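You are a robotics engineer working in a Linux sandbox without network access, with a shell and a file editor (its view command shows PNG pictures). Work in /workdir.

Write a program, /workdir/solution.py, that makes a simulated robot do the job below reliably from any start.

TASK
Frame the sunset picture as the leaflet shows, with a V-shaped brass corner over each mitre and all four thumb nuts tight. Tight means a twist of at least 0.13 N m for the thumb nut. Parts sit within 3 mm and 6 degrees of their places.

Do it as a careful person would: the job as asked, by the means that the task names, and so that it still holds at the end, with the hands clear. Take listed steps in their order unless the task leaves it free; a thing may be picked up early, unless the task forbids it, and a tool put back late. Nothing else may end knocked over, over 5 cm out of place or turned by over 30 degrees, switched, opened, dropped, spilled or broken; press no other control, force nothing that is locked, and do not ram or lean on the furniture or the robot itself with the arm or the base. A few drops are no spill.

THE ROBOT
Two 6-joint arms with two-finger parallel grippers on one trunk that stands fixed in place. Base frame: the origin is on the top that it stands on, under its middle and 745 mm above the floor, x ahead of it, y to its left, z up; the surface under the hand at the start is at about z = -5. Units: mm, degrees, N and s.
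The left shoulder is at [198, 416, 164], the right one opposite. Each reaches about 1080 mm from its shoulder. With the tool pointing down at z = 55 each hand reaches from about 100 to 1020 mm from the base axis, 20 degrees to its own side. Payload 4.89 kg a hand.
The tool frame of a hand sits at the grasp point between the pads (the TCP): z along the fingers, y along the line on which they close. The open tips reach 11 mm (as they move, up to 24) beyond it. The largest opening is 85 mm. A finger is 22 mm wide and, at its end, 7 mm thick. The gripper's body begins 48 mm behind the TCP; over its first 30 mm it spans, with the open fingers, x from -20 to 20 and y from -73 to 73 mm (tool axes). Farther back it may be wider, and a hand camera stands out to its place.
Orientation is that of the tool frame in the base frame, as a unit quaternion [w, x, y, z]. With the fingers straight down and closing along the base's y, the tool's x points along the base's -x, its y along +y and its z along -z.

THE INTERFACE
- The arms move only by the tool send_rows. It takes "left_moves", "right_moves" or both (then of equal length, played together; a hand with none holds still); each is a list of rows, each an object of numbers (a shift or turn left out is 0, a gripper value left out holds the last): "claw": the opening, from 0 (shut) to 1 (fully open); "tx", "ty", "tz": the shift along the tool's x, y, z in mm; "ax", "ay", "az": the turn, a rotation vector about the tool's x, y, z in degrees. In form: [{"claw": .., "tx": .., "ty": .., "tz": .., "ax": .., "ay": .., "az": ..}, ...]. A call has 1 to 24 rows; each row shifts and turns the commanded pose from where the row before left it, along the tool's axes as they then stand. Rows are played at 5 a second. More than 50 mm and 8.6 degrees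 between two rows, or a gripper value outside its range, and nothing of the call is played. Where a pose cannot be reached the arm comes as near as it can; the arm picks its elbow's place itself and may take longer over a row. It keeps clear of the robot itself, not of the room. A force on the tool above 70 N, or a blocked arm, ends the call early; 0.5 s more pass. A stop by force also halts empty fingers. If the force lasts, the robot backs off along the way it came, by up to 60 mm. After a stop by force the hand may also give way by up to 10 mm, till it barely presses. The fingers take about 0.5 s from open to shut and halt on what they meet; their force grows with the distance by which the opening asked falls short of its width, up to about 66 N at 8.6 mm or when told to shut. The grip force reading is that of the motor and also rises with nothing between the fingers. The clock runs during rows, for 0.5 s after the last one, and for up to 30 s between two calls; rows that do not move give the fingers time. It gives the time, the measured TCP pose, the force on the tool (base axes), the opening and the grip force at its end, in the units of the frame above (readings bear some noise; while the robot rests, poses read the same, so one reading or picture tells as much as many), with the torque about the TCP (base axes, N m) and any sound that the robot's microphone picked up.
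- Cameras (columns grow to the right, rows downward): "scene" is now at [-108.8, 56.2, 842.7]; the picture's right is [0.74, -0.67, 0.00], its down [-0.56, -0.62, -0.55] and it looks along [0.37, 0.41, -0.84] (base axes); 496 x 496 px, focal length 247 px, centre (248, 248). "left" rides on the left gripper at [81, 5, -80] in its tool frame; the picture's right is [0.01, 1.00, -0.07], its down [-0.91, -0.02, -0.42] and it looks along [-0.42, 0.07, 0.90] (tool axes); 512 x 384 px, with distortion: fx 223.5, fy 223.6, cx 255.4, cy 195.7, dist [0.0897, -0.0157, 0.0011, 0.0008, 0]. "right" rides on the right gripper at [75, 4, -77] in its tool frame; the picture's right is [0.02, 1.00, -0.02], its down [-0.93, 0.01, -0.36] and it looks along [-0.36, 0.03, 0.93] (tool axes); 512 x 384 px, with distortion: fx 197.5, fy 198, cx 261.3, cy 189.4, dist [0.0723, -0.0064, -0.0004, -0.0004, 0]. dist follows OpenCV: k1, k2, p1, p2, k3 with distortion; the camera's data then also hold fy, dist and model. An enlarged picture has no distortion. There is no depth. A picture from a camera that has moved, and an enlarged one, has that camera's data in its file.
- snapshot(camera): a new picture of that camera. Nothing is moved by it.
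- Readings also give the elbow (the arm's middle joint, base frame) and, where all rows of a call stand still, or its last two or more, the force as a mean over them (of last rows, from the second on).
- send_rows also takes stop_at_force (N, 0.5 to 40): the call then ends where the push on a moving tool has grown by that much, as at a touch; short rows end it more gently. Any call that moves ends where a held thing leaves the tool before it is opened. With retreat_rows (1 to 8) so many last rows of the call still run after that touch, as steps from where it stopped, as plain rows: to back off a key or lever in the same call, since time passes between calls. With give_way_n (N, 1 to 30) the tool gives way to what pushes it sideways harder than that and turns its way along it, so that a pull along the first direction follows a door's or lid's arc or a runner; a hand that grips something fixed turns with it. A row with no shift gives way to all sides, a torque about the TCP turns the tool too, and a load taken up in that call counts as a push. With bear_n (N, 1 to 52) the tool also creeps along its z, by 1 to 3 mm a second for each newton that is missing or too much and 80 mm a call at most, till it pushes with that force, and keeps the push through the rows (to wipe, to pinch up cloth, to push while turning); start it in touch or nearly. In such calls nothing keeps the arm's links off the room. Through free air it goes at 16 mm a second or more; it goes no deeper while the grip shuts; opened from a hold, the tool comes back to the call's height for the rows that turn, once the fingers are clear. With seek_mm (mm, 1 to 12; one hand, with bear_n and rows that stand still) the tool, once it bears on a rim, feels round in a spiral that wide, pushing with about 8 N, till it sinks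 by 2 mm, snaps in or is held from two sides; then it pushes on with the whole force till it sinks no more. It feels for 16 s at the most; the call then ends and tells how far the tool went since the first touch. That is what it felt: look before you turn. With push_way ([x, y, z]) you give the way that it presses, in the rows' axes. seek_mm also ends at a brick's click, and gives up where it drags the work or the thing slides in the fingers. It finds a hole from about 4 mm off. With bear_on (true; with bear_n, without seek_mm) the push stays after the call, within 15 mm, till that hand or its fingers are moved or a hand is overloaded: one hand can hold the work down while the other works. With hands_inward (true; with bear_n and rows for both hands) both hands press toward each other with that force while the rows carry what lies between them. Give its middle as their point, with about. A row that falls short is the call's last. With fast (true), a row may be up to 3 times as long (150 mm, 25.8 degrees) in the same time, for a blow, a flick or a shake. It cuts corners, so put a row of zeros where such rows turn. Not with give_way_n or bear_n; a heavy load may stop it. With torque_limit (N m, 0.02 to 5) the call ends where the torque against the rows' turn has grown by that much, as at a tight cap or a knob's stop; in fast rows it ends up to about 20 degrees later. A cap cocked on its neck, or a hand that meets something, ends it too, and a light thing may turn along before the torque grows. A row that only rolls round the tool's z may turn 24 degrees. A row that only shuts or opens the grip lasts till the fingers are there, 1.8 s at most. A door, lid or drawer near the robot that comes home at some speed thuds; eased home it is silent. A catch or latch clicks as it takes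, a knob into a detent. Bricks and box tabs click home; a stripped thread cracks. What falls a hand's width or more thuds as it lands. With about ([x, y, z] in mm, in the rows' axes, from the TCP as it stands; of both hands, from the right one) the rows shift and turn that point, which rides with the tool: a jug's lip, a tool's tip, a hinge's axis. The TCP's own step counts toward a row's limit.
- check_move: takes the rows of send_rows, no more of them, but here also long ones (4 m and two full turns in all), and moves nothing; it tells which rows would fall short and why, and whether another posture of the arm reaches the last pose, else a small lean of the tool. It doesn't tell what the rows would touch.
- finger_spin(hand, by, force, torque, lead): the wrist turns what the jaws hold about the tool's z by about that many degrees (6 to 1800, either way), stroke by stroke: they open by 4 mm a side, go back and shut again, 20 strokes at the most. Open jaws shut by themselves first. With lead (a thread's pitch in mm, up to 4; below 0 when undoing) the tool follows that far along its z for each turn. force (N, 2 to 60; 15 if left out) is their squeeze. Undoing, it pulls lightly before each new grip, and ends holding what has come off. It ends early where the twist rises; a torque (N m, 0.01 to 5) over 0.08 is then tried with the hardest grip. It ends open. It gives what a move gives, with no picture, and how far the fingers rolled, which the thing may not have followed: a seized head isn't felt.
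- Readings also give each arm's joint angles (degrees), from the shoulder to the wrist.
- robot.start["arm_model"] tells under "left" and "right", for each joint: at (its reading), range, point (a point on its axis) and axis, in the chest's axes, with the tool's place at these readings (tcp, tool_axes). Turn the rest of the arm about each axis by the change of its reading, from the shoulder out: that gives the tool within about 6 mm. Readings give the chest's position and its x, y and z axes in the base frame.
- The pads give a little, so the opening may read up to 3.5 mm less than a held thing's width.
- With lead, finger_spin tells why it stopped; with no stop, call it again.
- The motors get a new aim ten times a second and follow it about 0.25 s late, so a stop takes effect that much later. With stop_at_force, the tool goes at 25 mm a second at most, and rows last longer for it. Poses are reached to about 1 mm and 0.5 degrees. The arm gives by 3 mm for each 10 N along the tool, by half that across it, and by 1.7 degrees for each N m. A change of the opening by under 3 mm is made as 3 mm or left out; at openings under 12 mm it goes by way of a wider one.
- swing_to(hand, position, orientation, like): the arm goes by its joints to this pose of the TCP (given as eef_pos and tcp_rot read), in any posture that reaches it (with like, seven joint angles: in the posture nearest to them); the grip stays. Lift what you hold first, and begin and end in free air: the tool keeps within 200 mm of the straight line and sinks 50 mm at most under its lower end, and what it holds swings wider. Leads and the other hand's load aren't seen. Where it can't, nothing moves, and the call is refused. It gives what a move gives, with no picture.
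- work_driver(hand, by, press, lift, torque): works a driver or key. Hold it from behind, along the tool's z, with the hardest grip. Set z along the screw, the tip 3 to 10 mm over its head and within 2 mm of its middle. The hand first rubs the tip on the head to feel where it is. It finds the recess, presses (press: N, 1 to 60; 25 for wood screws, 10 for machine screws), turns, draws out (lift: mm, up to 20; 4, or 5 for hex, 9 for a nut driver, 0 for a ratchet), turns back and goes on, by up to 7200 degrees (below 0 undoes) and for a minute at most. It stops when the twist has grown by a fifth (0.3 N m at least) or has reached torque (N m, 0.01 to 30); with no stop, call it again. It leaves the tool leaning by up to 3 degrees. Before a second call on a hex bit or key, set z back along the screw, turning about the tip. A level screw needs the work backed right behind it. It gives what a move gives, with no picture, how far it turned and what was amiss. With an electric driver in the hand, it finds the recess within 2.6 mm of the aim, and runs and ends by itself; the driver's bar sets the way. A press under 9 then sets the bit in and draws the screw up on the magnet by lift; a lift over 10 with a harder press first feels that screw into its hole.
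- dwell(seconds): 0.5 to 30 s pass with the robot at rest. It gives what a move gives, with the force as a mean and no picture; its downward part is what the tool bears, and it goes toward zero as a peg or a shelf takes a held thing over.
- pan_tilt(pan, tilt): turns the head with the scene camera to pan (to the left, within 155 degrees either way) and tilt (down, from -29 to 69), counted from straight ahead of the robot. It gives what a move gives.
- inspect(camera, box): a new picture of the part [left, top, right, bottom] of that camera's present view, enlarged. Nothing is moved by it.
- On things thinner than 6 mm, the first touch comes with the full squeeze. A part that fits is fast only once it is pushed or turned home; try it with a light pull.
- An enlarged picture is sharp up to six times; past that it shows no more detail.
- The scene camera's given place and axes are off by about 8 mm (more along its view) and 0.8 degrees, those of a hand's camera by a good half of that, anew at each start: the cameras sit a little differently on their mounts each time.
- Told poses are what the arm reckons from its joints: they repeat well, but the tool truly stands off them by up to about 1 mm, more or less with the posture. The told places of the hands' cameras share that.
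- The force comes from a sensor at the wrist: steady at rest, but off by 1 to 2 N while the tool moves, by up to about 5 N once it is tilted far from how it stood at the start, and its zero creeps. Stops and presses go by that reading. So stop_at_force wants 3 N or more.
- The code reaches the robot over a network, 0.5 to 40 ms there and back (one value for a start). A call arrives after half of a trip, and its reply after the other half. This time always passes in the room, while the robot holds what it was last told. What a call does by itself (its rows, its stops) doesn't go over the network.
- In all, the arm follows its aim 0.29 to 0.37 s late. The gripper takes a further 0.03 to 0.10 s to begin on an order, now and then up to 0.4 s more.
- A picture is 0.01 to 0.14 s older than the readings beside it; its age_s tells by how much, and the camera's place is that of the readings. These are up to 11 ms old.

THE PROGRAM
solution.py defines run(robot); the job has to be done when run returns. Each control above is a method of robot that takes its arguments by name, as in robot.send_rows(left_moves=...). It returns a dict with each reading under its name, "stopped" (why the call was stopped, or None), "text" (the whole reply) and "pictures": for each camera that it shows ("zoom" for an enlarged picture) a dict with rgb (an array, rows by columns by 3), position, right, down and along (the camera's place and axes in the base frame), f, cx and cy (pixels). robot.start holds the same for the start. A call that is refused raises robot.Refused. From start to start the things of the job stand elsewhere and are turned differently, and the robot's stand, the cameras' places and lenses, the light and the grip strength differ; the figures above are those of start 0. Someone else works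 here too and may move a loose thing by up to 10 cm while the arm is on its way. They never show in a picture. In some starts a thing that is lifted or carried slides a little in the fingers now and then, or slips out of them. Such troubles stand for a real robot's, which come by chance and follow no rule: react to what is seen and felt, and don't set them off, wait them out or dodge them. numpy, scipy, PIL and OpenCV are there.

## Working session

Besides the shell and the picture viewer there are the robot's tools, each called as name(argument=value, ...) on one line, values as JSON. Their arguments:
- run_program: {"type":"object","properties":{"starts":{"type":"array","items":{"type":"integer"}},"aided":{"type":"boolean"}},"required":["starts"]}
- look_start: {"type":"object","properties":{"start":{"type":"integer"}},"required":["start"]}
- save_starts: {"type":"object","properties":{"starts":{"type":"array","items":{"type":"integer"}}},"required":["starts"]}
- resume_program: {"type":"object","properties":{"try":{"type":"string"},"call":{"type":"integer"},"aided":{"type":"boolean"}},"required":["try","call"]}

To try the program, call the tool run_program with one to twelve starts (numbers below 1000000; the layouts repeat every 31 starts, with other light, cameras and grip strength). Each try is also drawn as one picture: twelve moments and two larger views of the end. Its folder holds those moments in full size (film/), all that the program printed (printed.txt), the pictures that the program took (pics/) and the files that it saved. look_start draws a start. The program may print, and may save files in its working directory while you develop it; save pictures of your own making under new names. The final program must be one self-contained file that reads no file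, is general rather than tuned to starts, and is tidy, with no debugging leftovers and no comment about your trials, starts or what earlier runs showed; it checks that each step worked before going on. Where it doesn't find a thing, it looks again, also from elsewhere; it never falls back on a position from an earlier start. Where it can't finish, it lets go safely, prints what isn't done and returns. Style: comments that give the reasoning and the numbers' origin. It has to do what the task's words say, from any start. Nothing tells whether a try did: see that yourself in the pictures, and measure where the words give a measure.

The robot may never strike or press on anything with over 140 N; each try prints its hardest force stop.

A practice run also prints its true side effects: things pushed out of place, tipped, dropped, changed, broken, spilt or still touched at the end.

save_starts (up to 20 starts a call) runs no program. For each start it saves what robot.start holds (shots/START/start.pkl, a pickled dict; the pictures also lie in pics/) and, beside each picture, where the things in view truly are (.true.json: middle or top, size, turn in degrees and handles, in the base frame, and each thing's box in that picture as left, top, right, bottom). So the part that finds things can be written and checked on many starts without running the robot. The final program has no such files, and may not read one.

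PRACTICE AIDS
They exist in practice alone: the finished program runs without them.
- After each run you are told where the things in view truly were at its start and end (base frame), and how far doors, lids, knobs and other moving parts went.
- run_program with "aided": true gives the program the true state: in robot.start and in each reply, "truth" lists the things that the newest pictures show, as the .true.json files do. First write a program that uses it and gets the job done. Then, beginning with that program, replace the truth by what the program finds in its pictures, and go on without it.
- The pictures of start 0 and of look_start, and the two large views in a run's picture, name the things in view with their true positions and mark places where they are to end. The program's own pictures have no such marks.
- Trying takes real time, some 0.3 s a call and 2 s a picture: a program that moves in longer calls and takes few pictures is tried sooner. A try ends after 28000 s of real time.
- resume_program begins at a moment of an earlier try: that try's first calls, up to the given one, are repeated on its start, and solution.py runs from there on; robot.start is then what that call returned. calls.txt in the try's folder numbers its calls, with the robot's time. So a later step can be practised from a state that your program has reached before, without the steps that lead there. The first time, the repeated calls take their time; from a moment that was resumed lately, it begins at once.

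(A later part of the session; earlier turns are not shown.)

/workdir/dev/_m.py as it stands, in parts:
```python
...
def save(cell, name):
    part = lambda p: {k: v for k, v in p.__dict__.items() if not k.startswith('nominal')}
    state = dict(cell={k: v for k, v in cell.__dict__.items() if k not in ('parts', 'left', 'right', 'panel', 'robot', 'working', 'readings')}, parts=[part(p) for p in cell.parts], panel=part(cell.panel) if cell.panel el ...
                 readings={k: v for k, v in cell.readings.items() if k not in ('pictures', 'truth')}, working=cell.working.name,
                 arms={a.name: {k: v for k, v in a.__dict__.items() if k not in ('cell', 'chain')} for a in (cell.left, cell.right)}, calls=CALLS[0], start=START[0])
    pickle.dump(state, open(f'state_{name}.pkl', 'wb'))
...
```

run_program(starts=[508,465,466,467,468,469,470,471,472,473], aided=false)

```text
start 508: the program ran to its end; ended at 1383 s after 924 calls; force stops 0; side effects: none; picture: runs/068_start508/film.png
truly, at the start (base frame, mm): frame back panel middle [546.0, 645.0, 18.0], turned -48.0 degrees; sunset picture middle [877.0, 918.0, 77.0], turned -38.0 degrees; black spacer middle [630.0, 898.0, 7.0], turned -121.0 degrees; cream window mount middle [772.0, 769.0, 5.0], turned -130.0 degrees; clear pane middle [893.0, 965.0, 77.0], turned -38.0 degrees; long frame rail middle [510.0, 469.0, 5.0], turned -48.0 degrees; short frame rail middle [475.0, 426.0, 5.0], turned -43.0 degrees; long frame rail middle [428.0, 389.0, 5.0], turned -39.0 degrees; short frame rail middle [408.0, 339.0, 5.0], turned -38.0 degrees; brass corner middle [368.0, 289.0, 7.0], turned -127.0 degrees; brass corner middle [422.0, 246.0, 7.0], turned 60.0 degrees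; brass corner middle [474.0, 194.0, 7.0], turned -132.0 degrees; brass corner middle [529.0, 136.0, 7.0], turned -140.0 degrees; thumb nut middle [605.0, 450.0, 0.0], turned 9.0 degrees; thumb nut middle [609.0, 322.0, 0.0], turned -27.0 degrees; thumb nut middle [745.0, 518.0, 0.0], turned 60.0 degrees
truly, at the end (base frame, mm): frame back panel middle [546.0, 645.0, 18.0], turned -49.0 degrees; sunset picture middle [546.0, 645.0, 9.0], turned 131.0 degrees; cream window mount middle [546.0, 645.0, 17.0], turned -49.0 degrees; clear pane middle [546.0, 645.0, 20.0], turned 131.0 degrees; long frame rail middle [609.0, 700.0, 19.0], turned 131.0 degrees; short frame rail middle [474.0, 728.0, 19.0], turned -139.0 degrees; long frame rail middle [483.0, 589.0, 19.0], turned -49.0 degrees; short frame rail middle [619.0, 563.0, 19.0], turned 41.0 degrees; brass corner middle [651.0, 620.0, 32.0], turned 131.0 degrees; brass corner middle [441.0, 670.0, 32.0], turned -49.0 degrees; brass corner middle [558.0, 537.0, 32.0], turned 41.0 degrees; thumb nut middle [677.0, 618.0, 41.0], turned 74.0 degrees; thumb nut middle [556.0, 512.0, 41.0], turned 147.0 degrees; thumb nut middle [415.0, 672.0, 41.0], turned -60.0 degrees
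Done: finding the kit.
Done: measuring the right camera.
Done: the picture.
Done: finding the pane.
Done: the spacer.
Done: the window mount.
Done: the pane.
Done: a long rail.
Done: a long rail.
Done: a short rail.
Done: a short rail.
Done: bringing the studs within reach.
Done: a brass corner.
Done: a brass corner.
Done: a brass corner.
Done: a brass corner.
Done: a thumb nut.
Trouble with a thumb nut: the left arm: stopped in row 5 (left hand): the held thing left the tool; the commanded pose is now the measured one.
Done: a thumb nut.
Done: a thumb nut.
Done: a thumb nut.
Done: taking the hands clear.

start 465: the program ran to its end; ended at 1655 s after 1035 calls; force stops 0; side effects: none; picture: runs/068_start465/film.png
truly, at the start (base frame, mm): frame back panel middle [211.0, 660.0, 21.0], turned 88.0 degrees; sunset picture middle [259.0, 1066.0, 80.0], turned -178.0 degrees; black spacer middle [193.0, 929.0, 4.0], turned -80.0 degrees; cream window mount middle [367.0, 912.0, 9.0], turned -83.0 degrees; clear pane middle [257.0, 1113.0, 80.0], turned -178.0 degrees; long frame rail middle [309.0, 315.0, 7.0], turned -177.0 degrees; short frame rail middle [282.0, 366.0, 7.0], turned 6.0 degrees; long frame rail middle [316.0, 440.0, 7.0], turned 14.0 degrees; short frame rail middle [269.0, 488.0, 7.0], turned -174.0 degrees; brass corner middle [245.0, 212.0, 10.0], turned -75.0 degrees; brass corner middle [318.0, 231.0, 10.0], turned -74.0 degrees; brass corner middle [393.0, 258.0, 10.0], turned 91.0 degrees; brass corner middle [471.0, 276.0, 10.0], turned 104.0 degrees; thumb nut middle [356.0, 710.0, 2.0], turned -148.0 degrees; thumb nut middle [340.0, 595.0, 2.0], turned -86.0 degrees; thumb nut middle [377.0, 777.0, 2.0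], turned -45.0 degrees
truly, at the end (base frame, mm): frame back panel middle [219.0, 718.0, 21.0], turned 60.0 degrees; sunset picture middle [219.0, 718.0, 11.0], turned -120.0 degrees; cream window mount middle [219.0, 718.0, 19.0], turned 60.0 degrees; clear pane middle [219.0, 718.0, 23.0], turned 60.0 degrees; long frame rail middle [145.0, 761.0, 21.0], turned -120.0 degrees; short frame rail middle [164.0, 621.0, 21.0], turned -30.0 degrees; long frame rail middle [293.0, 675.0, 21.0], turned 60.0 degrees; short frame rail middle [275.0, 815.0, 21.0], turned 150.0 degrees; brass corner middle [209.0, 828.0, 34.0], turned -120.0 degrees; brass corner middle [230.0, 609.0, 34.0], turned 61.0 degrees; brass corner middle [119.0, 671.0, 34.0], turned -30.0 degrees; thumb nut middle [237.0, 583.0, 44.0], turned -38.0 degrees; thumb nut middle [94.0, 665.0, 44.0], turned -170.0 degrees
truly, parts that move: light switch rocker turns from -7 (shut) to 7 (open) degrees: 7 at the start, 7 to 7 on the way, 7 at the end
Done: finding the kit.
Done: measuring the right camera.
Done: the picture.
Done: finding the pane.
Done: the spacer.
Done: the window mount.
Done: the pane.
Trouble with a long rail: the left arm: stopped in row 4 (left hand): the held thing left the tool; the commanded pose is now the measured one.
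Done: a long rail.
Done: a long rail.
Done: a short rail.
Done: a short rail.
Done: bringing the studs within reach.
Done: a brass corner.
Done: a brass corner.
Done: a brass corner.
Done: a brass corner.
Done: a thumb nut.
Trouble with a thumb nut: the fingers met something beside the nut.
Trouble with a thumb nut: the fingers met something beside the nut.
Trouble with a thumb nut: the fingers met something beside the nut.
Done: a thumb nut.
Done: a thumb nut.
Done: a thumb nut.
Done: taking the hands clear.

start 466: the program ran to its end; ended at 1475 s after 972 calls; force stops 0; side effects: none; picture: runs/068_start466/film.png
truly, at the start (base frame, mm): frame back panel middle [220.0, 27.0, 18.0], turned -7.0 degrees; sunset picture middle [283.0, 461.0, 72.0], turned -175.0 degrees; black spacer middle [255.0, 288.0, 3.0], turned -83.0 degrees; cream window mount middle [444.0, 295.0, 7.0], turned -96.0 degrees; long frame rail middle [299.0, -293.0, 5.0], turned 3.0 degrees; short frame rail middle [366.0, -231.0, 5.0], turned 1.0 degrees; long frame rail middle [324.0, -187.0, 5.0], turned 5.0 degrees; short frame rail middle [378.0, -116.0, 5.0], turned 21.0 degrees; brass corner middle [287.0, -401.0, 9.0], turned -66.0 degrees; brass corner middle [361.0, -385.0, 9.0], turned 108.0 degrees; brass corner middle [434.0, -363.0, 9.0], turned 89.0 degrees; thumb nut middle [478.0, 47.0, 1.0], turned -77.0 degrees; thumb nut middle [388.0, 8.0, 1.0], turned 107.0 degrees; thumb nut middle [472.0, 153.0, 1.0], turned 52.0 degrees; framing leaflet middle [634.0, 4.0, 122.0], turned -85.0 degrees; light switch rocker middle [700.0, 356.0, 448.0], turned to 7.0 degrees (shut -7.0, open 7.0)
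truly, at the end (base frame, mm): frame back panel middle [221.0, 25.0, 18.0], turned -6.0 degrees; sunset picture middle [220.0, 25.0, 9.0], turned 174.0 degrees; cream window mount middle [220.0, 25.0, 17.0], turned -6.0 degrees; clear pane middle [220.0, 25.0, 19.0], turned 174.0 degrees; long frame rail middle [229.0, 102.0, 18.0], turned 174.0 degrees; short frame rail middle [120.0, 36.0, 18.0], turned -97.0 degrees; long frame rail middle [212.0, -52.0, 18.0], turned -6.0 degrees; short frame rail middle [320.0, 14.0, 18.0], turned 84.0 degrees; brass corner middle [295.0, -41.0, 30.0], turned 83.0 degrees; brass corner middle [146.0, 92.0, 30.0], turned -96.0 degrees; brass corner middle [133.0, -23.0, 30.0], turned -6.0 degrees; brass corner middle [307.0, 74.0, 30.0], turned 174.0 degrees; thumb nut middle [326.0, 88.0, 38.0], turned -82.0 degrees; thumb nut middle [115.0, -38.0, 38.0], turned 103.0 degrees; thumb nut middle [310.0, -59.0, 38.0], turned 144.0 degrees
truly, parts that move: light switch rocker turns from -7 (shut) to 7 (open) degrees: 7 at the start, 7 to 7 on the way, 7 at the end; door lever turns from 0 (shut) to 40 (open) degrees: -0 at the start, -0 to -0 on the way, -0 at the end
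Done: finding the kit.
Done: measuring the right camera.
Done: the picture.
Done: finding the pane.
Trouble with the spacer: the spacer has moved.
Done: the spacer.
Done: the window mount.
Done: the pane.
Done: a long rail.
Done: a long rail.
Done: a short rail.
Done: a short rail.
Done: bringing the studs within reach.
Done: a brass corner.
Done: a brass corner.
Trouble with a brass corner: the right arm: stopped in row 7 (right hand): the held thing left the tool; the commanded pose is now the measured one.
Done: a brass corner.
Done: a brass corner.
Done: a thumb nut.
Done: a thumb nut.
Done: a thumb nut.
Done: a thumb nut.
Done: taking the hands clear.

start 467: the program ran to its end; ended at 1314 s after 866 calls; force stops 0; side effects: none; picture: runs/068_start467/film.png
truly, at the start (base frame, mm): frame back panel middle [375.0, 185.0, 24.0], turned -91.0 degrees; sunset picture middle [371.0, 630.0, 83.0], turned -4.0 degrees; black spacer middle [484.0, 449.0, 13.0], turned 89.0 degrees; cream window mount middle [327.0, 433.0, 12.0], turned 90.0 degrees; clear pane middle [367.0, 583.0, 83.0], turned -4.0 degrees; long frame rail middle [146.0, -146.0, 10.0], turned 164.0 degrees; short frame rail middle [211.0, -76.0, 10.0], turned 157.0 degrees; long frame rail middle [419.0, -176.0, 10.0], turned -10.0 degrees; short frame rail middle [330.0, 25.0, 10.0], turned -180.0 degrees; brass corner middle [150.0, -219.0, 12.0], turned -104.0 degrees; brass corner middle [219.0, -239.0, 12.0], turned 88.0 degrees; brass corner middle [289.0, -268.0, 12.0], turned -112.0 degrees; brass corner middle [370.0, -297.0, 12.0], turned 92.0 degrees; thumb nut middle [387.0, -68.0, 6.0], turned 70.0 degrees; thumb nut middle [400.0, -110.0, 6.0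], turned -124.0 degrees; thumb nut middle [504.0, -73.0, 6.0], turned 77.0 degrees
truly, at the end (base frame, mm): frame back panel middle [373.0, 186.0, 24.0], turned -92.0 degrees; sunset picture middle [373.0, 186.0, 15.0], turned -93.0 degrees; cream window mount middle [373.0, 186.0, 23.0], turned 88.0 degrees; clear pane middle [373.0, 186.0, 26.0], turned 88.0 degrees; long frame rail middle [288.0, 189.0, 24.0], turned -92.0 degrees; short frame rail middle [368.0, 75.0, 24.0], turned -2.0 degrees; long frame rail middle [458.0, 182.0, 24.0], turned 87.0 degrees; short frame rail middle [377.0, 296.0, 24.0], turned 178.0 degrees; brass corner middle [314.0, 277.0, 38.0], turned -92.0 degrees; brass corner middle [433.0, 95.0, 38.0], turned 88.0 degrees; brass corner middle [439.0, 272.0, 38.0], turned 178.0 degrees; brass corner middle [307.0, 99.0, 38.0], turned -2.0 degrees; thumb nut middle [450.0, 75.0, 47.0], turned -147.0 degrees; thumb nut middle [459.0, 290.0, 47.0], turned 25.0 degrees; thumb nut middle [287.0, 82.0, 47.0], turned -95.0 degrees; thumb nut middle [296.0, 296.0, 47.0], turned 46.0 degrees
Done: finding the kit.
Done: measuring the right camera.
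Done: the picture.
Done: finding the pane.
Done: the spacer.
Done: the window mount.
Trouble with the pane: the left arm: stopped in row 5 (left hand): the held thing left the tool; the commanded pose is now the measured one.
Done: the pane.
Done: a long rail.
Done: a long rail.
Done: a short rail.
Done: a short rail.
Done: bringing the studs within reach.
Done: a brass corner.
Done: a brass corner.
Done: a brass corner.
Done: a brass corner.
Done: a thumb nut.
Done: a thumb nut.
Done: a thumb nut.
Done: a thumb nut.
Done: taking the hands clear.

start 468: the program ran to its end; ended at 1506 s after 897 calls; force stops 0; side effects: none; picture: runs/068_start468/film.png
truly, at the start (base frame, mm): frame back panel middle [268.0, 107.0, 18.0], turned -90.0 degrees; sunset picture middle [293.0, 548.0, 73.0], turned 2.0 degrees; black spacer middle [307.0, 415.0, 6.0], turned -79.0 degrees; cream window mount middle [497.0, 419.0, 7.0], turned -95.0 degrees; long frame rail middle [350.0, -46.0, 5.0], turned 3.0 degrees; short frame rail middle [334.0, -182.0, 5.0], turned -6.0 degrees; long frame rail middle [360.0, -96.0, 5.0], turned 1.0 degrees; short frame rail middle [113.0, -76.0, 5.0], turned -85.0 degrees; brass corner middle [190.0, -298.0, 9.0], turned -82.0 degrees; brass corner middle [269.0, -297.0, 9.0], turned -74.0 degrees; brass corner middle [352.0, -296.0, 9.0], turned -77.0 degrees; brass corner middle [445.0, -297.0, 9.0], turned -90.0 degrees; thumb nut middle [471.0, 67.0, 1.0], turned 93.0 degrees; thumb nut middle [392.0, 195.0, 1.0], turned -40.0 degrees; thumb nut middle [397.0, 57.0, 1.0], turned -128.0 degrees; framing leaflet middle [619.0, 74.0, 121.0], turned -88.0 degrees
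truly, at the end (base frame, mm): frame back panel middle [267.0, 106.0, 18.0], turned -90.0 degrees; sunset picture middle [267.0, 107.0, 9.0], turned -91.0 degrees; cream window mount middle [267.0, 106.0, 16.0], turned -90.0 degrees; clear pane middle [267.0, 106.0, 19.0], turned -91.0 degrees; long frame rail middle [188.0, 107.0, 18.0], turned -90.0 degrees; short frame rail middle [268.0, 209.0, 18.0], turned 179.0 degrees; long frame rail middle [346.0, 106.0, 18.0], turned 90.0 degrees; short frame rail middle [266.0, 4.0, 18.0], turned -1.0 degrees; brass corner middle [183.0, -297.0, 9.0], turned -82.0 degrees; brass corner middle [208.0, 23.0, 30.0], turned -1.0 degrees; brass corner middle [324.0, 22.0, 30.0], turned 90.0 degrees; brass corner middle [326.0, 189.0, 30.0], turned 179.0 degrees
truly, parts that move: light switch rocker turns from -7 (shut) to 7 (open) degrees: 7 at the start, 7 to 7 on the way, 7 at the end
Done: finding the kit.
Done: measuring the right camera.
Done: the picture.
Done: finding the pane.
Done: the spacer.
Done: the window mount.
Done: the pane.
Done: a long rail.
Trouble with a long rail: the long rail slipped from the fingers.
Trouble letting go: the left arm: stopped in row 1 (left hand): the held thing left the tool; the commanded pose is now the measured one.
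Done: a long rail.
Done: a short rail.
Done: a short rail.
Done: bringing the studs within reach.
Done: a brass corner.
Trouble with a brass corner: the corner is not where it seemed to be.
Done: a brass corner.
Done: a brass corner.
Trouble with a brass corner: the corner is not where it seemed to be.
Trouble with a brass corner: the corner is not where it seemed to be.
Trouble with a brass corner: the corner is not where it seemed to be.
Trouble with a brass corner: the corner is not where it seemed to be.
Trouble with a brass corner: the corner is not where it seemed to be.
Trouble with a brass corner: the corner is not where it seemed to be.
Trouble with a brass corner: the corner is not where it seemed to be.
Trouble with a brass corner: the corner is not where it seemed to be.
Trouble with a brass corner: the corner is not where it seemed to be.
Not done: a brass corner, a thumb nut, a thumb nut, a thumb nut, a thumb nut.
Done: taking the hands clear.

start 469: the program ran to its end; ended at 1287 s after 840 calls; force stops 0; side effects: none; picture: runs/068_start469/film.png
truly, at the start (base frame, mm): frame back panel middle [298.0, 21.0, 23.0], turned 68.0 degrees; sunset picture middle [345.0, 534.0, 77.0], turned -6.0 degrees; black spacer middle [226.0, 363.0, 12.0], turned -112.0 degrees; cream window mount middle [421.0, 318.0, 14.0], turned -107.0 degrees; clear pane middle [340.0, 492.0, 77.0], turned -6.0 degrees; long frame rail middle [288.0, -209.0, 10.0], turned 174.0 degrees; short frame rail middle [119.0, -90.0, 10.0], turned -107.0 degrees; long frame rail middle [322.0, -168.0, 10.0], turned -6.0 degrees; short frame rail middle [353.0, -288.0, 10.0], turned -16.0 degrees; brass corner middle [245.0, -351.0, 13.0], turned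 88.0 degrees; brass corner middle [325.0, -369.0, 13.0], turned -93.0 degrees; brass corner middle [404.0, -386.0, 13.0], turned -78.0 degrees; thumb nut middle [436.0, 47.0, 6.0], turned -61.0 degrees; thumb nut middle [435.0, 157.0, 6.0], turned -5.0 degrees; thumb nut middle [437.0, -227.0, 6.0], turned 125.0 degrees; framing leaflet middle [592.0, -26.0, 136.0], turned -96.0 degrees
truly, at the end (base frame, mm): frame back panel middle [298.0, 21.0, 23.0], turned 68.0 degrees; sunset picture middle [297.0, 20.0, 14.0], turned -112.0 degrees; cream window mount middle [298.0, 20.0, 22.0], turned -112.0 degrees; clear pane middle [297.0, 21.0, 25.0], turned 67.0 degrees; long frame rail middle [225.0, 50.0, 23.0], turned -112.0 degrees; short frame rail middle [336.0, 114.0, 23.0], turned 158.0 degrees; long frame rail middle [369.0, -9.0, 23.0], turned 67.0 degrees; short frame rail middle [259.0, -73.0, 23.0], turned -22.0 degrees; brass corner middle [320.0, -77.0, 35.0], turned 67.0 degrees; brass corner middle [275.0, 118.0, 35.0], turned -110.0 degrees; brass corner middle [382.0, 74.0, 35.0], turned 157.0 degrees; brass corner middle [213.0, -33.0, 35.0], turned -23.0 degrees; thumb nut middle [329.0, -99.0, 44.0], turned 59.0 degrees; thumb nut middle [266.0, 140.0, 44.0], turned 4.0 degrees; thumb nut middle [191.0, -42.0, 44.0], turned 115.0 degrees
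truly, parts that move: light switch rocker turns from -7 (shut) to 7 (open) degrees: 7 at the start, 7 to 7 on the way, 7 at the end
Done: finding the kit.
Done: measuring the right camera.
Done: the picture.
Done: finding the pane.
Done: the spacer.
Done: the window mount.
Done: the pane.
Done: a long rail.
Done: a long rail.
Done: a short rail.
Done: a short rail.
Done: bringing the studs within reach.
Done: a brass corner.
Done: a brass corner.
Done: a brass corner.
Done: a brass corner.
Done: a thumb nut.
Done: a thumb nut.
Done: a thumb nut.
Done: a thumb nut.
Done: taking the hands clear.

start 470: the program ran to its end; ended at 1284 s after 807 calls; force stops 0; side effects: none; picture: runs/068_start470/film.png
truly, at the start (base frame, mm): frame back panel middle [295.0, 126.0, 21.0], turned -89.0 degrees; sunset picture middle [294.0, 527.0, 80.0], turned 180.0 degrees; black spacer middle [243.0, 396.0, 11.0], turned -91.0 degrees; cream window mount middle [434.0, 384.0, 10.0], turned -88.0 degrees; clear pane middle [294.0, 574.0, 80.0], turned 180.0 degrees; long frame rail middle [181.0, -263.0, 7.0], turned 178.0 degrees; short frame rail middle [341.0, -32.0, 7.0], turned -2.0 degrees; long frame rail middle [296.0, -100.0, 7.0], turned -7.0 degrees; short frame rail middle [228.0, -162.0, 7.0], turned -178.0 degrees; brass corner middle [275.0, -356.0, 10.0], turned 116.0 degrees; brass corner middle [362.0, -352.0, 10.0], turned -83.0 degrees; brass corner middle [437.0, -345.0, 10.0], turned 94.0 degrees; thumb nut middle [439.0, 29.0, 3.0], turned -57.0 degrees; thumb nut middle [468.0, 231.0, 3.0], turned 35.0 degrees; thumb nut middle [433.0, 103.0, 3.0], turned 117.0 degrees; framing leaflet middle [603.0, 43.0, 133.0], turned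 -90.0 degrees
truly, at the end (base frame, mm): frame back panel middle [293.0, 125.0, 21.0], turned -89.0 degrees; sunset picture middle [293.0, 125.0, 11.0], turned -89.0 degrees; cream window mount middle [293.0, 125.0, 19.0], turned -89.0 degrees; clear pane middle [293.0, 125.0, 22.0], turned -89.0 degrees; long frame rail middle [378.0, 127.0, 21.0], turned 91.0 degrees; short frame rail middle [294.0, 15.0, 21.0], turned 1.0 degrees; long frame rail middle [208.0, 124.0, 21.0], turned -89.0 degrees; short frame rail middle [292.0, 235.0, 21.0], turned -179.0 degrees; brass corner middle [230.0, 214.0, 34.0], turned -89.0 degrees; brass corner middle [232.0, 36.0, 34.0], turned 1.0 degrees; brass corner middle [355.0, 215.0, 34.0], turned -179.0 degrees; brass corner middle [357.0, 38.0, 34.0], turned 91.0 degrees; thumb nut middle [210.0, 232.0, 43.0], turned -115.0 degrees; thumb nut middle [214.0, 17.0, 43.0], turned -41.0 degrees; thumb nut middle [373.0, 234.0, 43.0], turned 57.0 degrees; thumb nut middle [376.0, 19.0, 43.0], turned -174.0 degrees
Done: finding the kit.
Done: measuring the right camera.
Done: the picture.
Done: finding the pane.
Done: the spacer.
Done: the window mount.
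Done: the pane.
Done: a long rail.
Done: a long rail.
Done: a short rail.
Done: a short rail.
Done: bringing the studs within reach.
Done: a brass corner.
Done: a brass corner.
Done: a brass corner.
Done: a brass corner.
Done: a thumb nut.
Done: a thumb nut.
Done: a thumb nut.
Done: a thumb nut.
Done: taking the hands clear.

start 471: the program ran to its end; ended at 1699 s after 1094 calls; force stops 0; side effects: none; picture: runs/068_start471/film.png
truly, at the start (base frame, mm): frame back panel middle [264.0, 324.0, 20.0], turned -82.0 degrees; sunset picture middle [283.0, 695.0, 73.0], turned 3.0 degrees; black spacer middle [227.0, 564.0, 11.0], turned -88.0 degrees; cream window mount middle [399.0, 559.0, 10.0], turned -76.0 degrees; clear pane middle [281.0, 737.0, 73.0], turned 3.0 degrees; long frame rail middle [258.0, 133.0, 7.0], turned -2.0 degrees; short frame rail middle [320.0, -71.0, 7.0], turned -172.0 degrees; long frame rail middle [288.0, 25.0, 7.0], turned 11.0 degrees; short frame rail middle [119.0, -31.0, 7.0], turned 117.0 degrees; brass corner middle [231.0, -138.0, 11.0], turned -89.0 degrees; brass corner middle [318.0, -137.0, 11.0], turned -83.0 degrees; brass corner middle [401.0, -134.0, 11.0], turned -84.0 degrees; brass corner middle [484.0, -135.0, 11.0], turned 80.0 degrees; thumb nut middle [453.0, 389.0, 4.0], turned -114.0 degrees; thumb nut middle [455.0, 201.0, 4.0], turned -111.0 degrees; thumb nut middle [483.0, 35.0, 4.0], turned -179.0 degrees
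truly, at the end (base frame, mm): frame back panel middle [350.0, 284.0, 20.0], turned -106.0 degrees; sunset picture middle [350.0, 284.0, 11.0], turned -106.0 degrees; cream window mount middle [350.0, 284.0, 19.0], turned -106.0 degrees; clear pane middle [350.0, 285.0, 21.0], turned 73.0 degrees; long frame rail middle [423.0, 263.0, 20.0], turned 74.0 degrees; short frame rail middle [322.0, 190.0, 20.0], turned -17.0 degrees; long frame rail middle [278.0, 306.0, 20.0], turned -106.0 degrees; short frame rail middle [378.0, 379.0, 20.0], turned 164.0 degrees; brass corner middle [382.0, 192.0, 32.0], turned 74.0 degrees; brass corner middle [427.0, 345.0, 32.0], turned 163.0 degrees; brass corner middle [319.0, 376.0, 32.0], turned -106.0 degrees; brass corner middle [274.0, 224.0, 32.0], turned -17.0 degrees; thumb nut middle [254.0, 213.0, 40.0], turned 116.0 degrees
truly, parts that move: light switch rocker turns from -7 (shut) to 7 (open) degrees: 7 at the start, 7 to 7 on the way, 7 at the end
Done: finding the kit.
Done: measuring the right camera.
Done: the picture.
Done: finding the pane.
Done: the spacer.
Done: the window mount.
Done: the pane.
Trouble with a long rail: the long rail does not go down.
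Trouble with a long rail: the long rail does not go down.
Done: a long rail.
Done: a long rail.
Done: a short rail.
Done: a short rail.
Done: bringing the studs within reach.
Done: a brass corner.
Done: a brass corner.
Done: a brass corner.
Done: a brass corner.
Done: a thumb nut.
Done: a thumb nut.
Done: a thumb nut.
Done: a thumb nut.
Done: taking the hands clear.

start 472: the program ran to its end; ended at 1623 s after 1025 calls; force stops 0; side effects: none; picture: runs/068_start472/film.png
truly, at the start (base frame, mm): frame back panel middle [358.0, 67.0, 22.0], turned -98.0 degrees; black spacer middle [295.0, 348.0, 13.0], turned -107.0 degrees; cream window mount middle [462.0, 319.0, 12.0], turned -101.0 degrees; clear pane middle [394.0, 460.0, 80.0], turned -7.0 degrees; long frame rail middle [330.0, -213.0, 9.0], turned -14.0 degrees; short frame rail middle [304.0, -94.0, 9.0], turned 6.0 degrees; long frame rail middle [353.0, -170.0, 9.0], turned -13.0 degrees; short frame rail middle [309.0, -284.0, 9.0], turned 0.0 degrees; brass corner middle [254.0, -354.0, 13.0], turned -100.0 degrees; brass corner middle [324.0, -370.0, 13.0], turned -105.0 degrees; brass corner middle [402.0, -378.0, 13.0], turned 61.0 degrees; brass corner middle [478.0, -399.0, 13.0], turned 66.0 degrees; thumb nut middle [501.0, 107.0, 5.0], turned -167.0 degrees; thumb nut middle [452.0, -149.0, 5.0], turned -101.0 degrees; framing leaflet middle [643.0, -58.0, 136.0], turned -97.0 degrees; light switch rocker middle [780.0, 273.0, 451.0], turned to 7.0 degrees (shut -7.0, open 7.0)
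truly, at the end (base frame, mm): frame back panel middle [354.0, 67.0, 22.0], turned -99.0 degrees; sunset picture middle [354.0, 66.0, 13.0], turned -99.0 degrees; cream window mount middle [354.0, 67.0, 21.0], turned -99.0 degrees; clear pane middle [354.0, 66.0, 24.0], turned 81.0 degrees; long frame rail middle [435.0, 54.0, 22.0], turned 81.0 degrees; short frame rail middle [338.0, -39.0, 22.0], turned -9.0 degrees; long frame rail middle [273.0, 79.0, 22.0], turned -99.0 degrees; short frame rail middle [370.0, 173.0, 22.0], turned 172.0 degrees; brass corner middle [402.0, -29.0, 35.0], turned 81.0 degrees; brass corner middle [428.0, 143.0, 35.0], turned 171.0 degrees; brass corner middle [307.0, 161.0, 35.0], turned -98.0 degrees; brass corner middle [281.0, -10.0, 35.0], turned -8.0 degrees; thumb nut middle [292.0, 182.0, 44.0], turned 101.0 degrees; thumb nut middle [448.0, 158.0, 44.0], turned -91.0 degrees; thumb nut middle [417.0, -48.0, 44.0], turned -98.0 degrees
truly, parts that move: light switch rocker turns from -7 (shut) to 7 (open) degrees: 7 at the start, 7 to 7 on the way, 7 at the end
Done: finding the kit.
Done: measuring the right camera.
Done: the picture.
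Done: finding the pane.
Done: the spacer.
Done: the window mount.
Done: the pane.
Done: a long rail.
Done: a long rail.
Done: a short rail.
Done: a short rail.
Done: bringing the studs within reach.
Done: a brass corner.
Done: a brass corner.
Trouble with a brass corner: the left arm: stopped in row 12 (left hand): the held thing left the tool; the commanded pose is now the measured one.
Done: a brass corner.
Done: a brass corner.
Done: a thumb nut.
Done: a thumb nut.
Done: a thumb nut.
Trouble with a thumb nut: the right arm: stopped in row 12 (right hand): the held thing left the tool; the commanded pose is now the measured one.
Trouble with a thumb nut: the nut does not go down.
Done: a thumb nut.
Done: taking the hands clear.

start 473: the program ran to its end; ended at 1502 s after 878 calls; force stops 0; side effects: none; picture: runs/068_start473/film.png
truly, at the start (base frame, mm): frame back panel middle [255.0, 203.0, 20.0], turned -6.0 degrees; sunset picture middle [294.0, 630.0, 77.0], turned -177.0 degrees; black spacer middle [248.0, 508.0, 9.0], turned -86.0 degrees; cream window mount middle [448.0, 502.0, 8.0], turned -82.0 degrees; clear pane middle [292.0, 675.0, 77.0], turned -177.0 degrees; long frame rail middle [336.0, -142.0, 6.0], turned 13.0 degrees; short frame rail middle [365.0, -4.0, 6.0], turned -176.0 degrees; long frame rail middle [377.0, -52.0, 6.0], turned 4.0 degrees; short frame rail middle [331.0, 58.0, 6.0], turned 16.0 degrees; brass corner middle [129.0, -244.0, 9.0], turned 118.0 degrees; brass corner middle [211.0, -236.0, 9.0], turned -80.0 degrees; brass corner middle [286.0, -226.0, 9.0], turned -82.0 degrees; brass corner middle [370.0, -213.0, 9.0], turned 122.0 degrees; thumb nut middle [465.0, 164.0,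 2.0], turned -69.0 degrees; thumb nut middle [426.0, 276.0, 2.0], turned 138.0 degrees; thumb nut middle [500.0, 48.0, 2.0], turned 161.0 degrees
truly, at the end (base frame, mm): frame back panel middle [249.0, 156.0, 20.0], turned -6.0 degrees; sunset picture middle [249.0, 156.0, 10.0], turned 174.0 degrees; black spacer middle [248.0, 156.0, 14.0], turned 174.0 degrees; cream window mount middle [248.0, 156.0, 18.0], turned -6.0 degrees; clear pane middle [248.0, 156.0, 21.0], turned 174.0 degrees; long frame rail middle [257.0, 237.0, 20.0], turned 174.0 degrees; short frame rail middle [354.0, 145.0, 20.0], turned 84.0 degrees; long frame rail middle [240.0, 75.0, 20.0], turned -6.0 degrees; short frame rail middle [143.0, 168.0, 20.0], turned -96.0 degrees; brass corner middle [157.0, 104.0, 33.0], turned -6.0 degrees; brass corner middle [327.0, 87.0, 33.0], turned 84.0 degrees; brass corner middle [169.0, 226.0, 33.0], turned -96.0 degrees; brass corner middle [341.0, 208.0, 33.0], turned 174.0 degrees; thumb nut middle [154.0, 245.0, 41.0], turned -163.0 degrees; thumb nut middle [343.0, 67.0, 41.0], turned 121.0 degrees; thumb nut middle [360.0, 223.0, 41.0], turned -150.0 degrees
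truly, parts that move: door lever turns from 0 (shut) to 40 (open) degrees: -0 at the start, -0 to -0 on the way, -0 at the end; light switch rocker turns from -7 (shut) to 7 (open) degrees: 7 at the start, 7 to 7 on the way, 7 at the end
Done: finding the kit.
Done: measuring the right camera.
Done: the picture.
Done: finding the pane.
Done: the spacer.
Done: the window mount.
Done: the pane.
Done: a long rail.
Done: a long rail.
Done: a short rail.
Done: a short rail.
Done: bringing the studs within reach.
Done: a brass corner.
Done: a brass corner.
Done: a brass corner.
Done: a brass corner.
Done: a thumb nut.
Done: a thumb nut.
Done: a thumb nut.
Done: a thumb nut.
Done: taking the hands clear.
```

```bash
cd /workdir
cat > dev/ends.py <<'E'
import glob,sys
from PIL import Image, ImageDraw
ss=sys.argv[2:]; c=min(4,len(ss)); M=Image.new('RGB',(c*360,((len(ss)-1)//c+1)*360))
for k,s in enumerate(ss):
    im=Image.open(sorted(glob.glob(f'runs/{sys.argv[1]}_start{s}/film/*.png'))[-1]).crop((240,100,460,320)).resize((360,360),Image.BICUBIC); ImageDraw.Draw(im).text((3,3),s,fill='red')
    M.paste(im,(k%c*360,k//c*360))
M.save('dev/m.png')
E
python3 dev/ends.py 068 508 465 466 469 471 472 473 468
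```

```text
(no output)
```

View /workdir/dev/m.png

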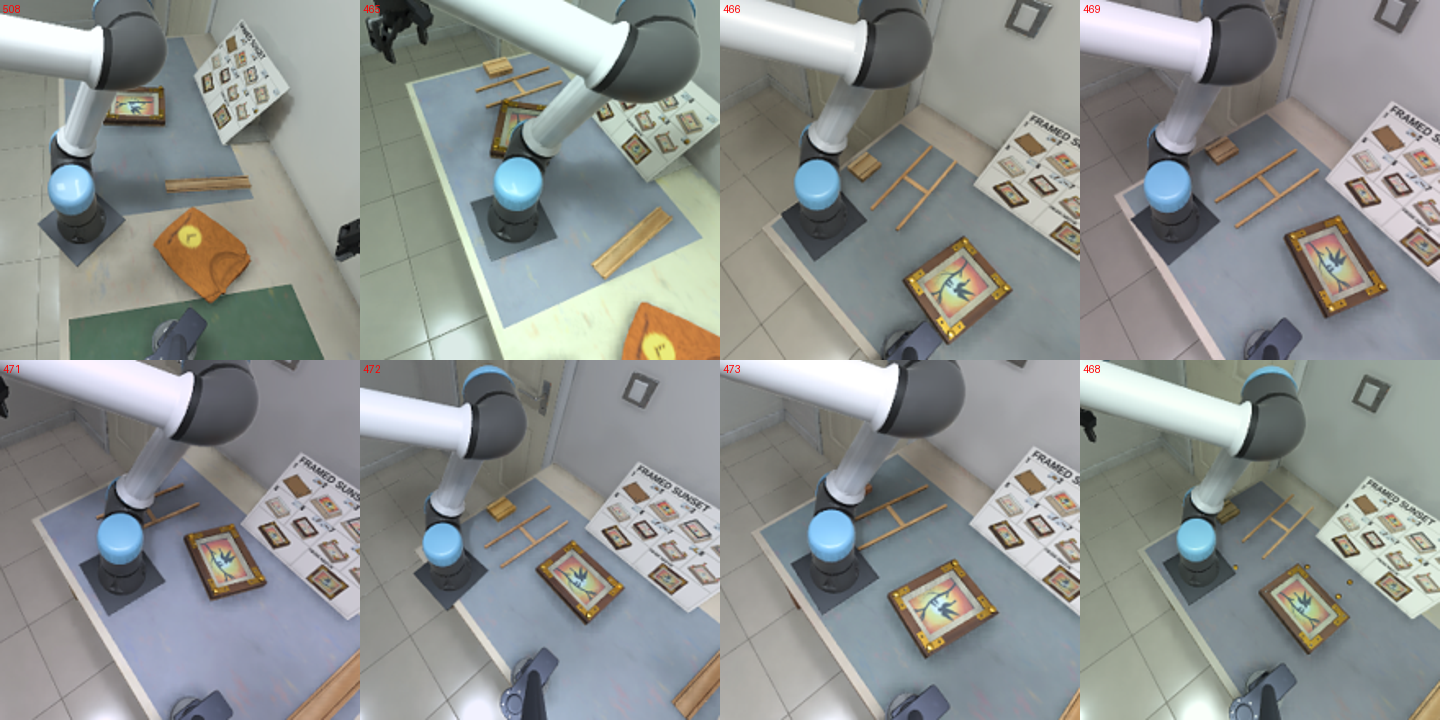

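```bash
cd /workdir && sed -n 1,215p src/i_flat.py
```

```text
# ---------------------------------------------------------------------------------------------------------------------
# The parts that lie flat: they are taken from above and lowered straight onto their seats

CLEARLY = 0.77  # of the edges of a part that lies as it should, at least this share fits; of a fallen one, less
HOVER = 55.0  # a carried part's underside over the panel, clear of the studs
UNDER = 5.0  # the tips reach this far under spacer and mount, for a safe hold; these drop the last bit between the pins
ENGAGED = 6.2  # a nut's height over its seat when its thread meets the stud's; on top of the stud it is 9.5


def grip_width(part):
    return {**BAR, 'corner': 2 * LEG_HALF, 'nut': 2 * NUT_RADIUS}.get(part.kind, RAIL_OUT + RAIL_IN) * part.scale


def grips_of(part, lean):
    """The tool's poses on a part, each with a cost. Near a base or the leaflet the tool has to lean; it does so about
    the line on which the fingers close, and by 30 degrees at most toward the camera, which would get too low."""
    s, kind, width = part.scale, part.kind, grip_width(part)
    if kind in BAR:  # across a side, best the middle of a long one
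        low, (a, b) = -UNDER, np.array(SHEET) * s - width / 2
        places = [(turn('z', yaw) @ shift(x, b), abs(x) / 20) for yaw in (0, 180) for x in (0, -30, 30)]
        places += [(turn('z', yaw) @ shift(y=a), 3) for yaw in (90, 270)]
    elif kind in RAIL_HALF:  # by its lip, so that the inner finger stays over the pane
        low = (RAIL_HEIGHT - RAIL_LIP) * s + 1.5
        places = [(shift(x, (RAIL_OUT - RAIL_IN) / 2 * s), abs(x) / 5) for x in (0, -20, 20)]
    elif kind == 'corner':  # across a leg
        low, out = -0.3, LEG_HALF * s + 17 + abs(lean) / 10
        places = [(lying(-out, 0, 0, 180), 0), (lying(0, -out, 0, 270), 0)]
    else:
        low, places = 3.5, [(turn('z', yaw), 0) for yaw in range(0, 180, 45)]
    grips = []
    for (place, cost), yaw, angle in itertools.product(places, (0, 180), {lean, -lean} - {-45}):
        sin, cos = np.sin(np.radians(angle)), np.cos(np.radians(angle))  # the 22 mm wide tips then hold with a corner
        tips = shift(-11 * cos * angle / 45, 0, low + 11 * abs(sin)) @ turn('y', angle)
        hidden = 3 * (kind == 'corner' and yaw == 180)  # the knee then lies behind the fingers, for the camera
        hidden += max(0, -angle) / 8 * (kind != 'nut')  # and a low camera sees little of part and panel
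        grips.append((place @ turn('z', yaw) @ tips @ shift(z=tip_reach(width)) @ DOWN, cost + hidden + lean / 3))
    return grips


def hand_room(cell, part, tools, opening, floor=-np.inf):
    """How near the fingers (22 mm wide, 7 mm thick at the end, then spreading) and the camera get to the table and to
    other parts, at one pose or several. The floor on which the part lies does not count: the tips stop on that."""
    profile = [(0, 0), (7, 0), (9, 10), (12, 22), (16, 36), (28, 48), (38, 62), (63 - opening / 2, 81)]
    fingers = [(x, side * (opening / 2 + out), tip_reach(opening) - up)
               for x in (-11, -4, 4, 11) for side in (-1, 1) for out, up in profile]
    hand = np.r_[fingers, box_corners((60, -34, -124), (108, 39, -76))]
    points = np.concatenate([apply(tool, hand) for tool in np.reshape(tools, (-1, 4, 4))])
    points[:, 2] = np.maximum(points[:, 2], floor + 4)
    gaps = [other.distance(points).min() for other in [cell.panel, *cell.parts] if other is not part]
    return min(gaps + [points[:, 2].min() - cell.table] * bool(floor < cell.table - 50))


def is_covered(cell, arm, part, tool):
    """Whether the frame stands between the hand's camera and a part."""
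    ray = np.linspace(part.centre, (tool @ arm.mount)[:3, 3], 30)
    return any(other.distance(ray).min() < 5 for other in cell.seated(*RAIL_HALF))


def plan_flat(cell, part):
    """The arm, grip and seat for a part, chosen so that the others of its kind can also get to a seat; or None.

    Room beyond 12 mm earns nothing, so a plain grip by the arm that is at work wins wherever it will do."""
    if part.kind == 'nut':  # it is round, so its grips can be lined up with the nearest base
        part.pose = lying(*part.pose[:3, 3], np.degrees(np.arctan2(*nearest_spoke(cell, [part.centre])[::-1])))
    seats = cell.free_seats(part.kind)
    parts = [part, *(other for other in cell.loose(part.kind) if other is not part)][:len(seats)]
    best = {}
    for lean in (0, 15, 30, 45):
        for arm in cell.arms:
            putting = {}  # a round nut gives the same few tool poses again and again

            def put_ease(seat):
                tool = cell.panel.pose @ seat @ grip
                key = (tool.round(1) + 0).tobytes()
                if key not in putting:
                    putting[key] = cell.ease(arm, [tool, shift(z=45) @ tool], apply(inverse(grip), part.hull()))
                return putting[key]

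            for grip, cost in grips_of(part, lean):
                cost += 2 * (arm is not cell.working)
                for i, each in enumerate(parts):
                    tool = each.pose @ grip
                    take = min(cell.ease(arm, [tool, shift(z=70) @ tool]),
                               4 * hand_room(cell, each, tool, grip_width(each) + 10, each.pose[2, 3]))
                    blind = 3 * is_covered(cell, arm, each, shift(z=16) @ tool)
                    for j, turns in enumerate(seats if take > 0 else []):
                        seat = max(turns, key=put_ease)
                        ease = min(take, put_ease(seat))
                        mark = min(4 * ease - 9, ease, 12) + 0.01 * (take + put_ease(seat)) - cost - blind
                        if ease > 0 and mark > best.get((i, j), [-99])[0]:
                            best[i, j] = mark, arm, grip, seat
        orders = [order for order in itertools.permutations(range(len(seats)), len(parts)) if (0, order[0]) in best]
        marks = {order: [best.get(pair, [-50])[0] for pair in enumerate(order)] for order in orders}
        order = max(orders, key=lambda order: sum(marks[order]), default=None)
        if order and min(marks[order]) > 12 - (lean + 15) / 3:  # more lean could not do better
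            break
    if not order:
        return None
    log('plan', part.kind, best[0, order[0]][1].name, 'lean', round(tilt_of(best[0, order[0]][2])), np.array(marks[order]))
    return best[0, order[0]][1:]


def shows_bore(picture, nut):
    """Whether a nut is upside down: the rim of its 6 mm bore is a step from light to dark; a dome's middle gleams."""
    light = np.log(picture.rgb.sum(2) + 30)
    middles = ground_grid(nut.pose @ shift(z=NUT_HEIGHT * nut.scale), *[np.arange(-3, 3.1, 0.5)] * 2).reshape(-1, 1, 3)
    inner, outer = (sample(picture, light, middles + circle(0, 0, 0, radius, count=24).points)[0]
                    for radius in (2.4 * nut.scale, 4 * nut.scale))
    log('bore', np.percentile(outer - inner, 35, axis=1).max())
    return np.percentile(outer - inner, 35, axis=1).max() > 0.1


def measure_part(cell, arm, part, pictures, spread, reaches):
    """Refines a lying part's pose from pictures, the last one just taken. Returns the share of its edges that fit."""
    if part.kind in ('corner', 'nut'):
        pictures = [cell.enlarge(arm, pictures[-1], part.bodies(), 10)]
    if part.kind == 'nut' and 'nut' in cell.astray and spread > 2 and shows_bore(pictures[0], part):
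        return 0
    if part.kind == 'nut':  # the gleams and shades on its dome are stronger than its edge, so only the material counts
        pictures[0].rgb = np.dstack([100 * brassiness(tones_of(cell, pictures[0]))] * 3)
    tip = spread if part.kind in BAR and len(pictures) > 1 else 1e-3  # these lie on bars, and may have tipped off one
    height = spread / 4 if part.kind == 'corner' else tip  # their rest is 11 to 13 mm high
    spreads = spread, spread, height, tip, tip, 1e-3 if part.kind == 'nut' else spread
    pose, share = fit_pose(pictures, part.outline, part.pose, spreads, reaches)
    log('measure', part.kind, six_of(inverse(part.pose) @ pose), share)
    part.pose = pose
    return share


def tell_from_shadow(part, pictures):
    """A card's shadow is a ring like the card, and the black spacer's is as dark. So fits are started from places round
    about, and the one with the sharpest edges is taken."""
    flat = lying(*part.pose[:3, 3], yaw_of(part.pose))
    guesses = [part.pose] + [flat @ shift(x, y) for x in (0, -10, 10) for y in (0, -10, 10)]
    guesses = [climb(pictures, part.outline[::2], guess, TIPPING_STEPS, 4)[1] for guess in guesses]
    fits = [fit_pose(pictures, part.outline, guess, [4] * 6, (4, 2.5, 1.5))[0] for guess in guesses]
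    part.pose = best_supported(pictures, part.outline, fits)[1]


def look_closely(cell, arm, part):
    """Finds a part anew from straight above; someone may have moved it since it was last seen. Returns the share of its
    edges that fit."""
    two = part.kind in BAR or part.kind in cell.astray  # two views tell the height
    for _ in range(3):
        pictures = []
        for aside in (-45, 45) if two else (0,):
            pictures += cell.view(arm, part.centre + aside * part.pose[:3, int(part.kind in RAIL_HALF)], 240)
        others = [other.centre for other in cell.loose(part.kind) if other is not part]
        found = best_first((mark / np.hypot(80, np.linalg.norm(seen.centre - part.centre)), mark, seen)
                           for mark, seen in detect(cell, pictures, part.kind, part.centre)
                           if not any(np.linalg.norm((seen.centre - other)[:2]) < 12 for other in others))
        if not found:
            break
        _, mark, seen = found[0]
        if np.linalg.norm((seen.centre - part.centre)[:2]) < 20:
            part.pose = seen.pose
            if part.kind in BAR:
                tell_from_shadow(seen, pictures)
            share = measure_part(cell, arm, seen, pictures, 4, (4, 2.5, 1.5))
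            if LOOKS[part.kind][0] == 'brass' and mark < 0.3 and share < CLEARLY:  # a joint in a pine rest reaches 0.26
                break
            if share > (0.5 if part.kind in BAR or not two else CLEARLY):
                part.pose = seen.pose
            cell.parts += [other for _, mark, other in found[1:] if mark > 0.42]  # the survey may have missed these
            return share
        cell.mistaken += [(part.kind, part.pose[:2, 3])] * (part.kind not in cell.astray)
        part.pose = seen.pose
    raise cell.forget(part, 'is not where it seemed to be')


def take_flat(cell, arm, part, grip):
    """Takes a part, keeping an eye on it till the fingers are just above it."""
    width = grip_width(part)
    above, opening = {'corner': (25, 85), 'nut': (35, 50)}.get(part.kind, (50, width + 30))

    def watch(part, least):
        in_sight = not is_covered(cell, arm, part, arm.pose)
        if in_sight and measure_part(cell, arm, part, [cell.look(arm)], 2, (3, 1.5, 1)) < least:
            raise Trouble(f'the {part.kind} has moved')

    cell.travel(arm, drawn_back(part.pose @ grip, above), opening)
    watch(part, 0.5)
    tool, under = part.pose @ grip, UNDER * (part.kind in BAR)
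    arm.line(drawn_back(tool, 16 + under), opening=width + 10)
    watch(copy.copy(part), 0.35)  # the fingers now hide too much of it for a measurement
    if arm.lower(tool, step=4):
        if arm.pose[2, 3] > tool[2, 3] + under + 2.5:
            raise Trouble(f'the fingers met something beside the {part.kind}')
        arm.line(shift(z=0.3) @ arm.aim)
    grip = grip @ shift(*(inverse(tool) @ arm.pose)[:3, 3] * [1, 0, 1])  # the fingers centre the part
    take_up(cell, arm, part, width, part.pose)
    arm.hold = grip
    if part.kind in BAR:  # if it has tipped, the way has to allow for its lowest corner
        measure_hold(arm, part, [from_tool(arm, cell.look(arm))])


def from_tool(arm, picture):
    """The picture with its camera placed in the tool's frame, in which a held part stands still."""
    picture, back = copy.copy(picture), inverse(arm.pose)
    picture.pose, picture.hidden = back @ picture.pose, [apply(back, body) for body in picture.hidden]
    return picture


def centre_on_stud(cell, arm, picture, seat):
    """Rails and corners have play, so the aim is taken at the stud itself: a flat top 3 mm wide, a 1 mm chamfer."""
    tip = pose = cell.panel.pose @ shift(*seat[:2, 3], STUD[2] * cell.scale)
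    close = cell.enlarge(arm, picture, tip[:3, 3], 8)
    rings = (circle(0, 0, 0, 1.5, count=24) + circle(0, 0, -1, 2.5, count=40)).scaled(cell.scale)
    for steps in (np.arange(-3.5, 3.6, 0.25), np.arange(-0.3, 0.31, 0.1)):
        support, pose = best_supported([close], rings, [pose @ shift(x, y) for x in steps for y in steps])
    log('stud', (pose - tip)[:2, 3], support)
    DEBUG.append(('stud', close.call, tip, pose))
    if support > 0.3:
        cell.set_panel(shift(*(pose - tip)[:2, 3]) @ cell.panel.pose)
```

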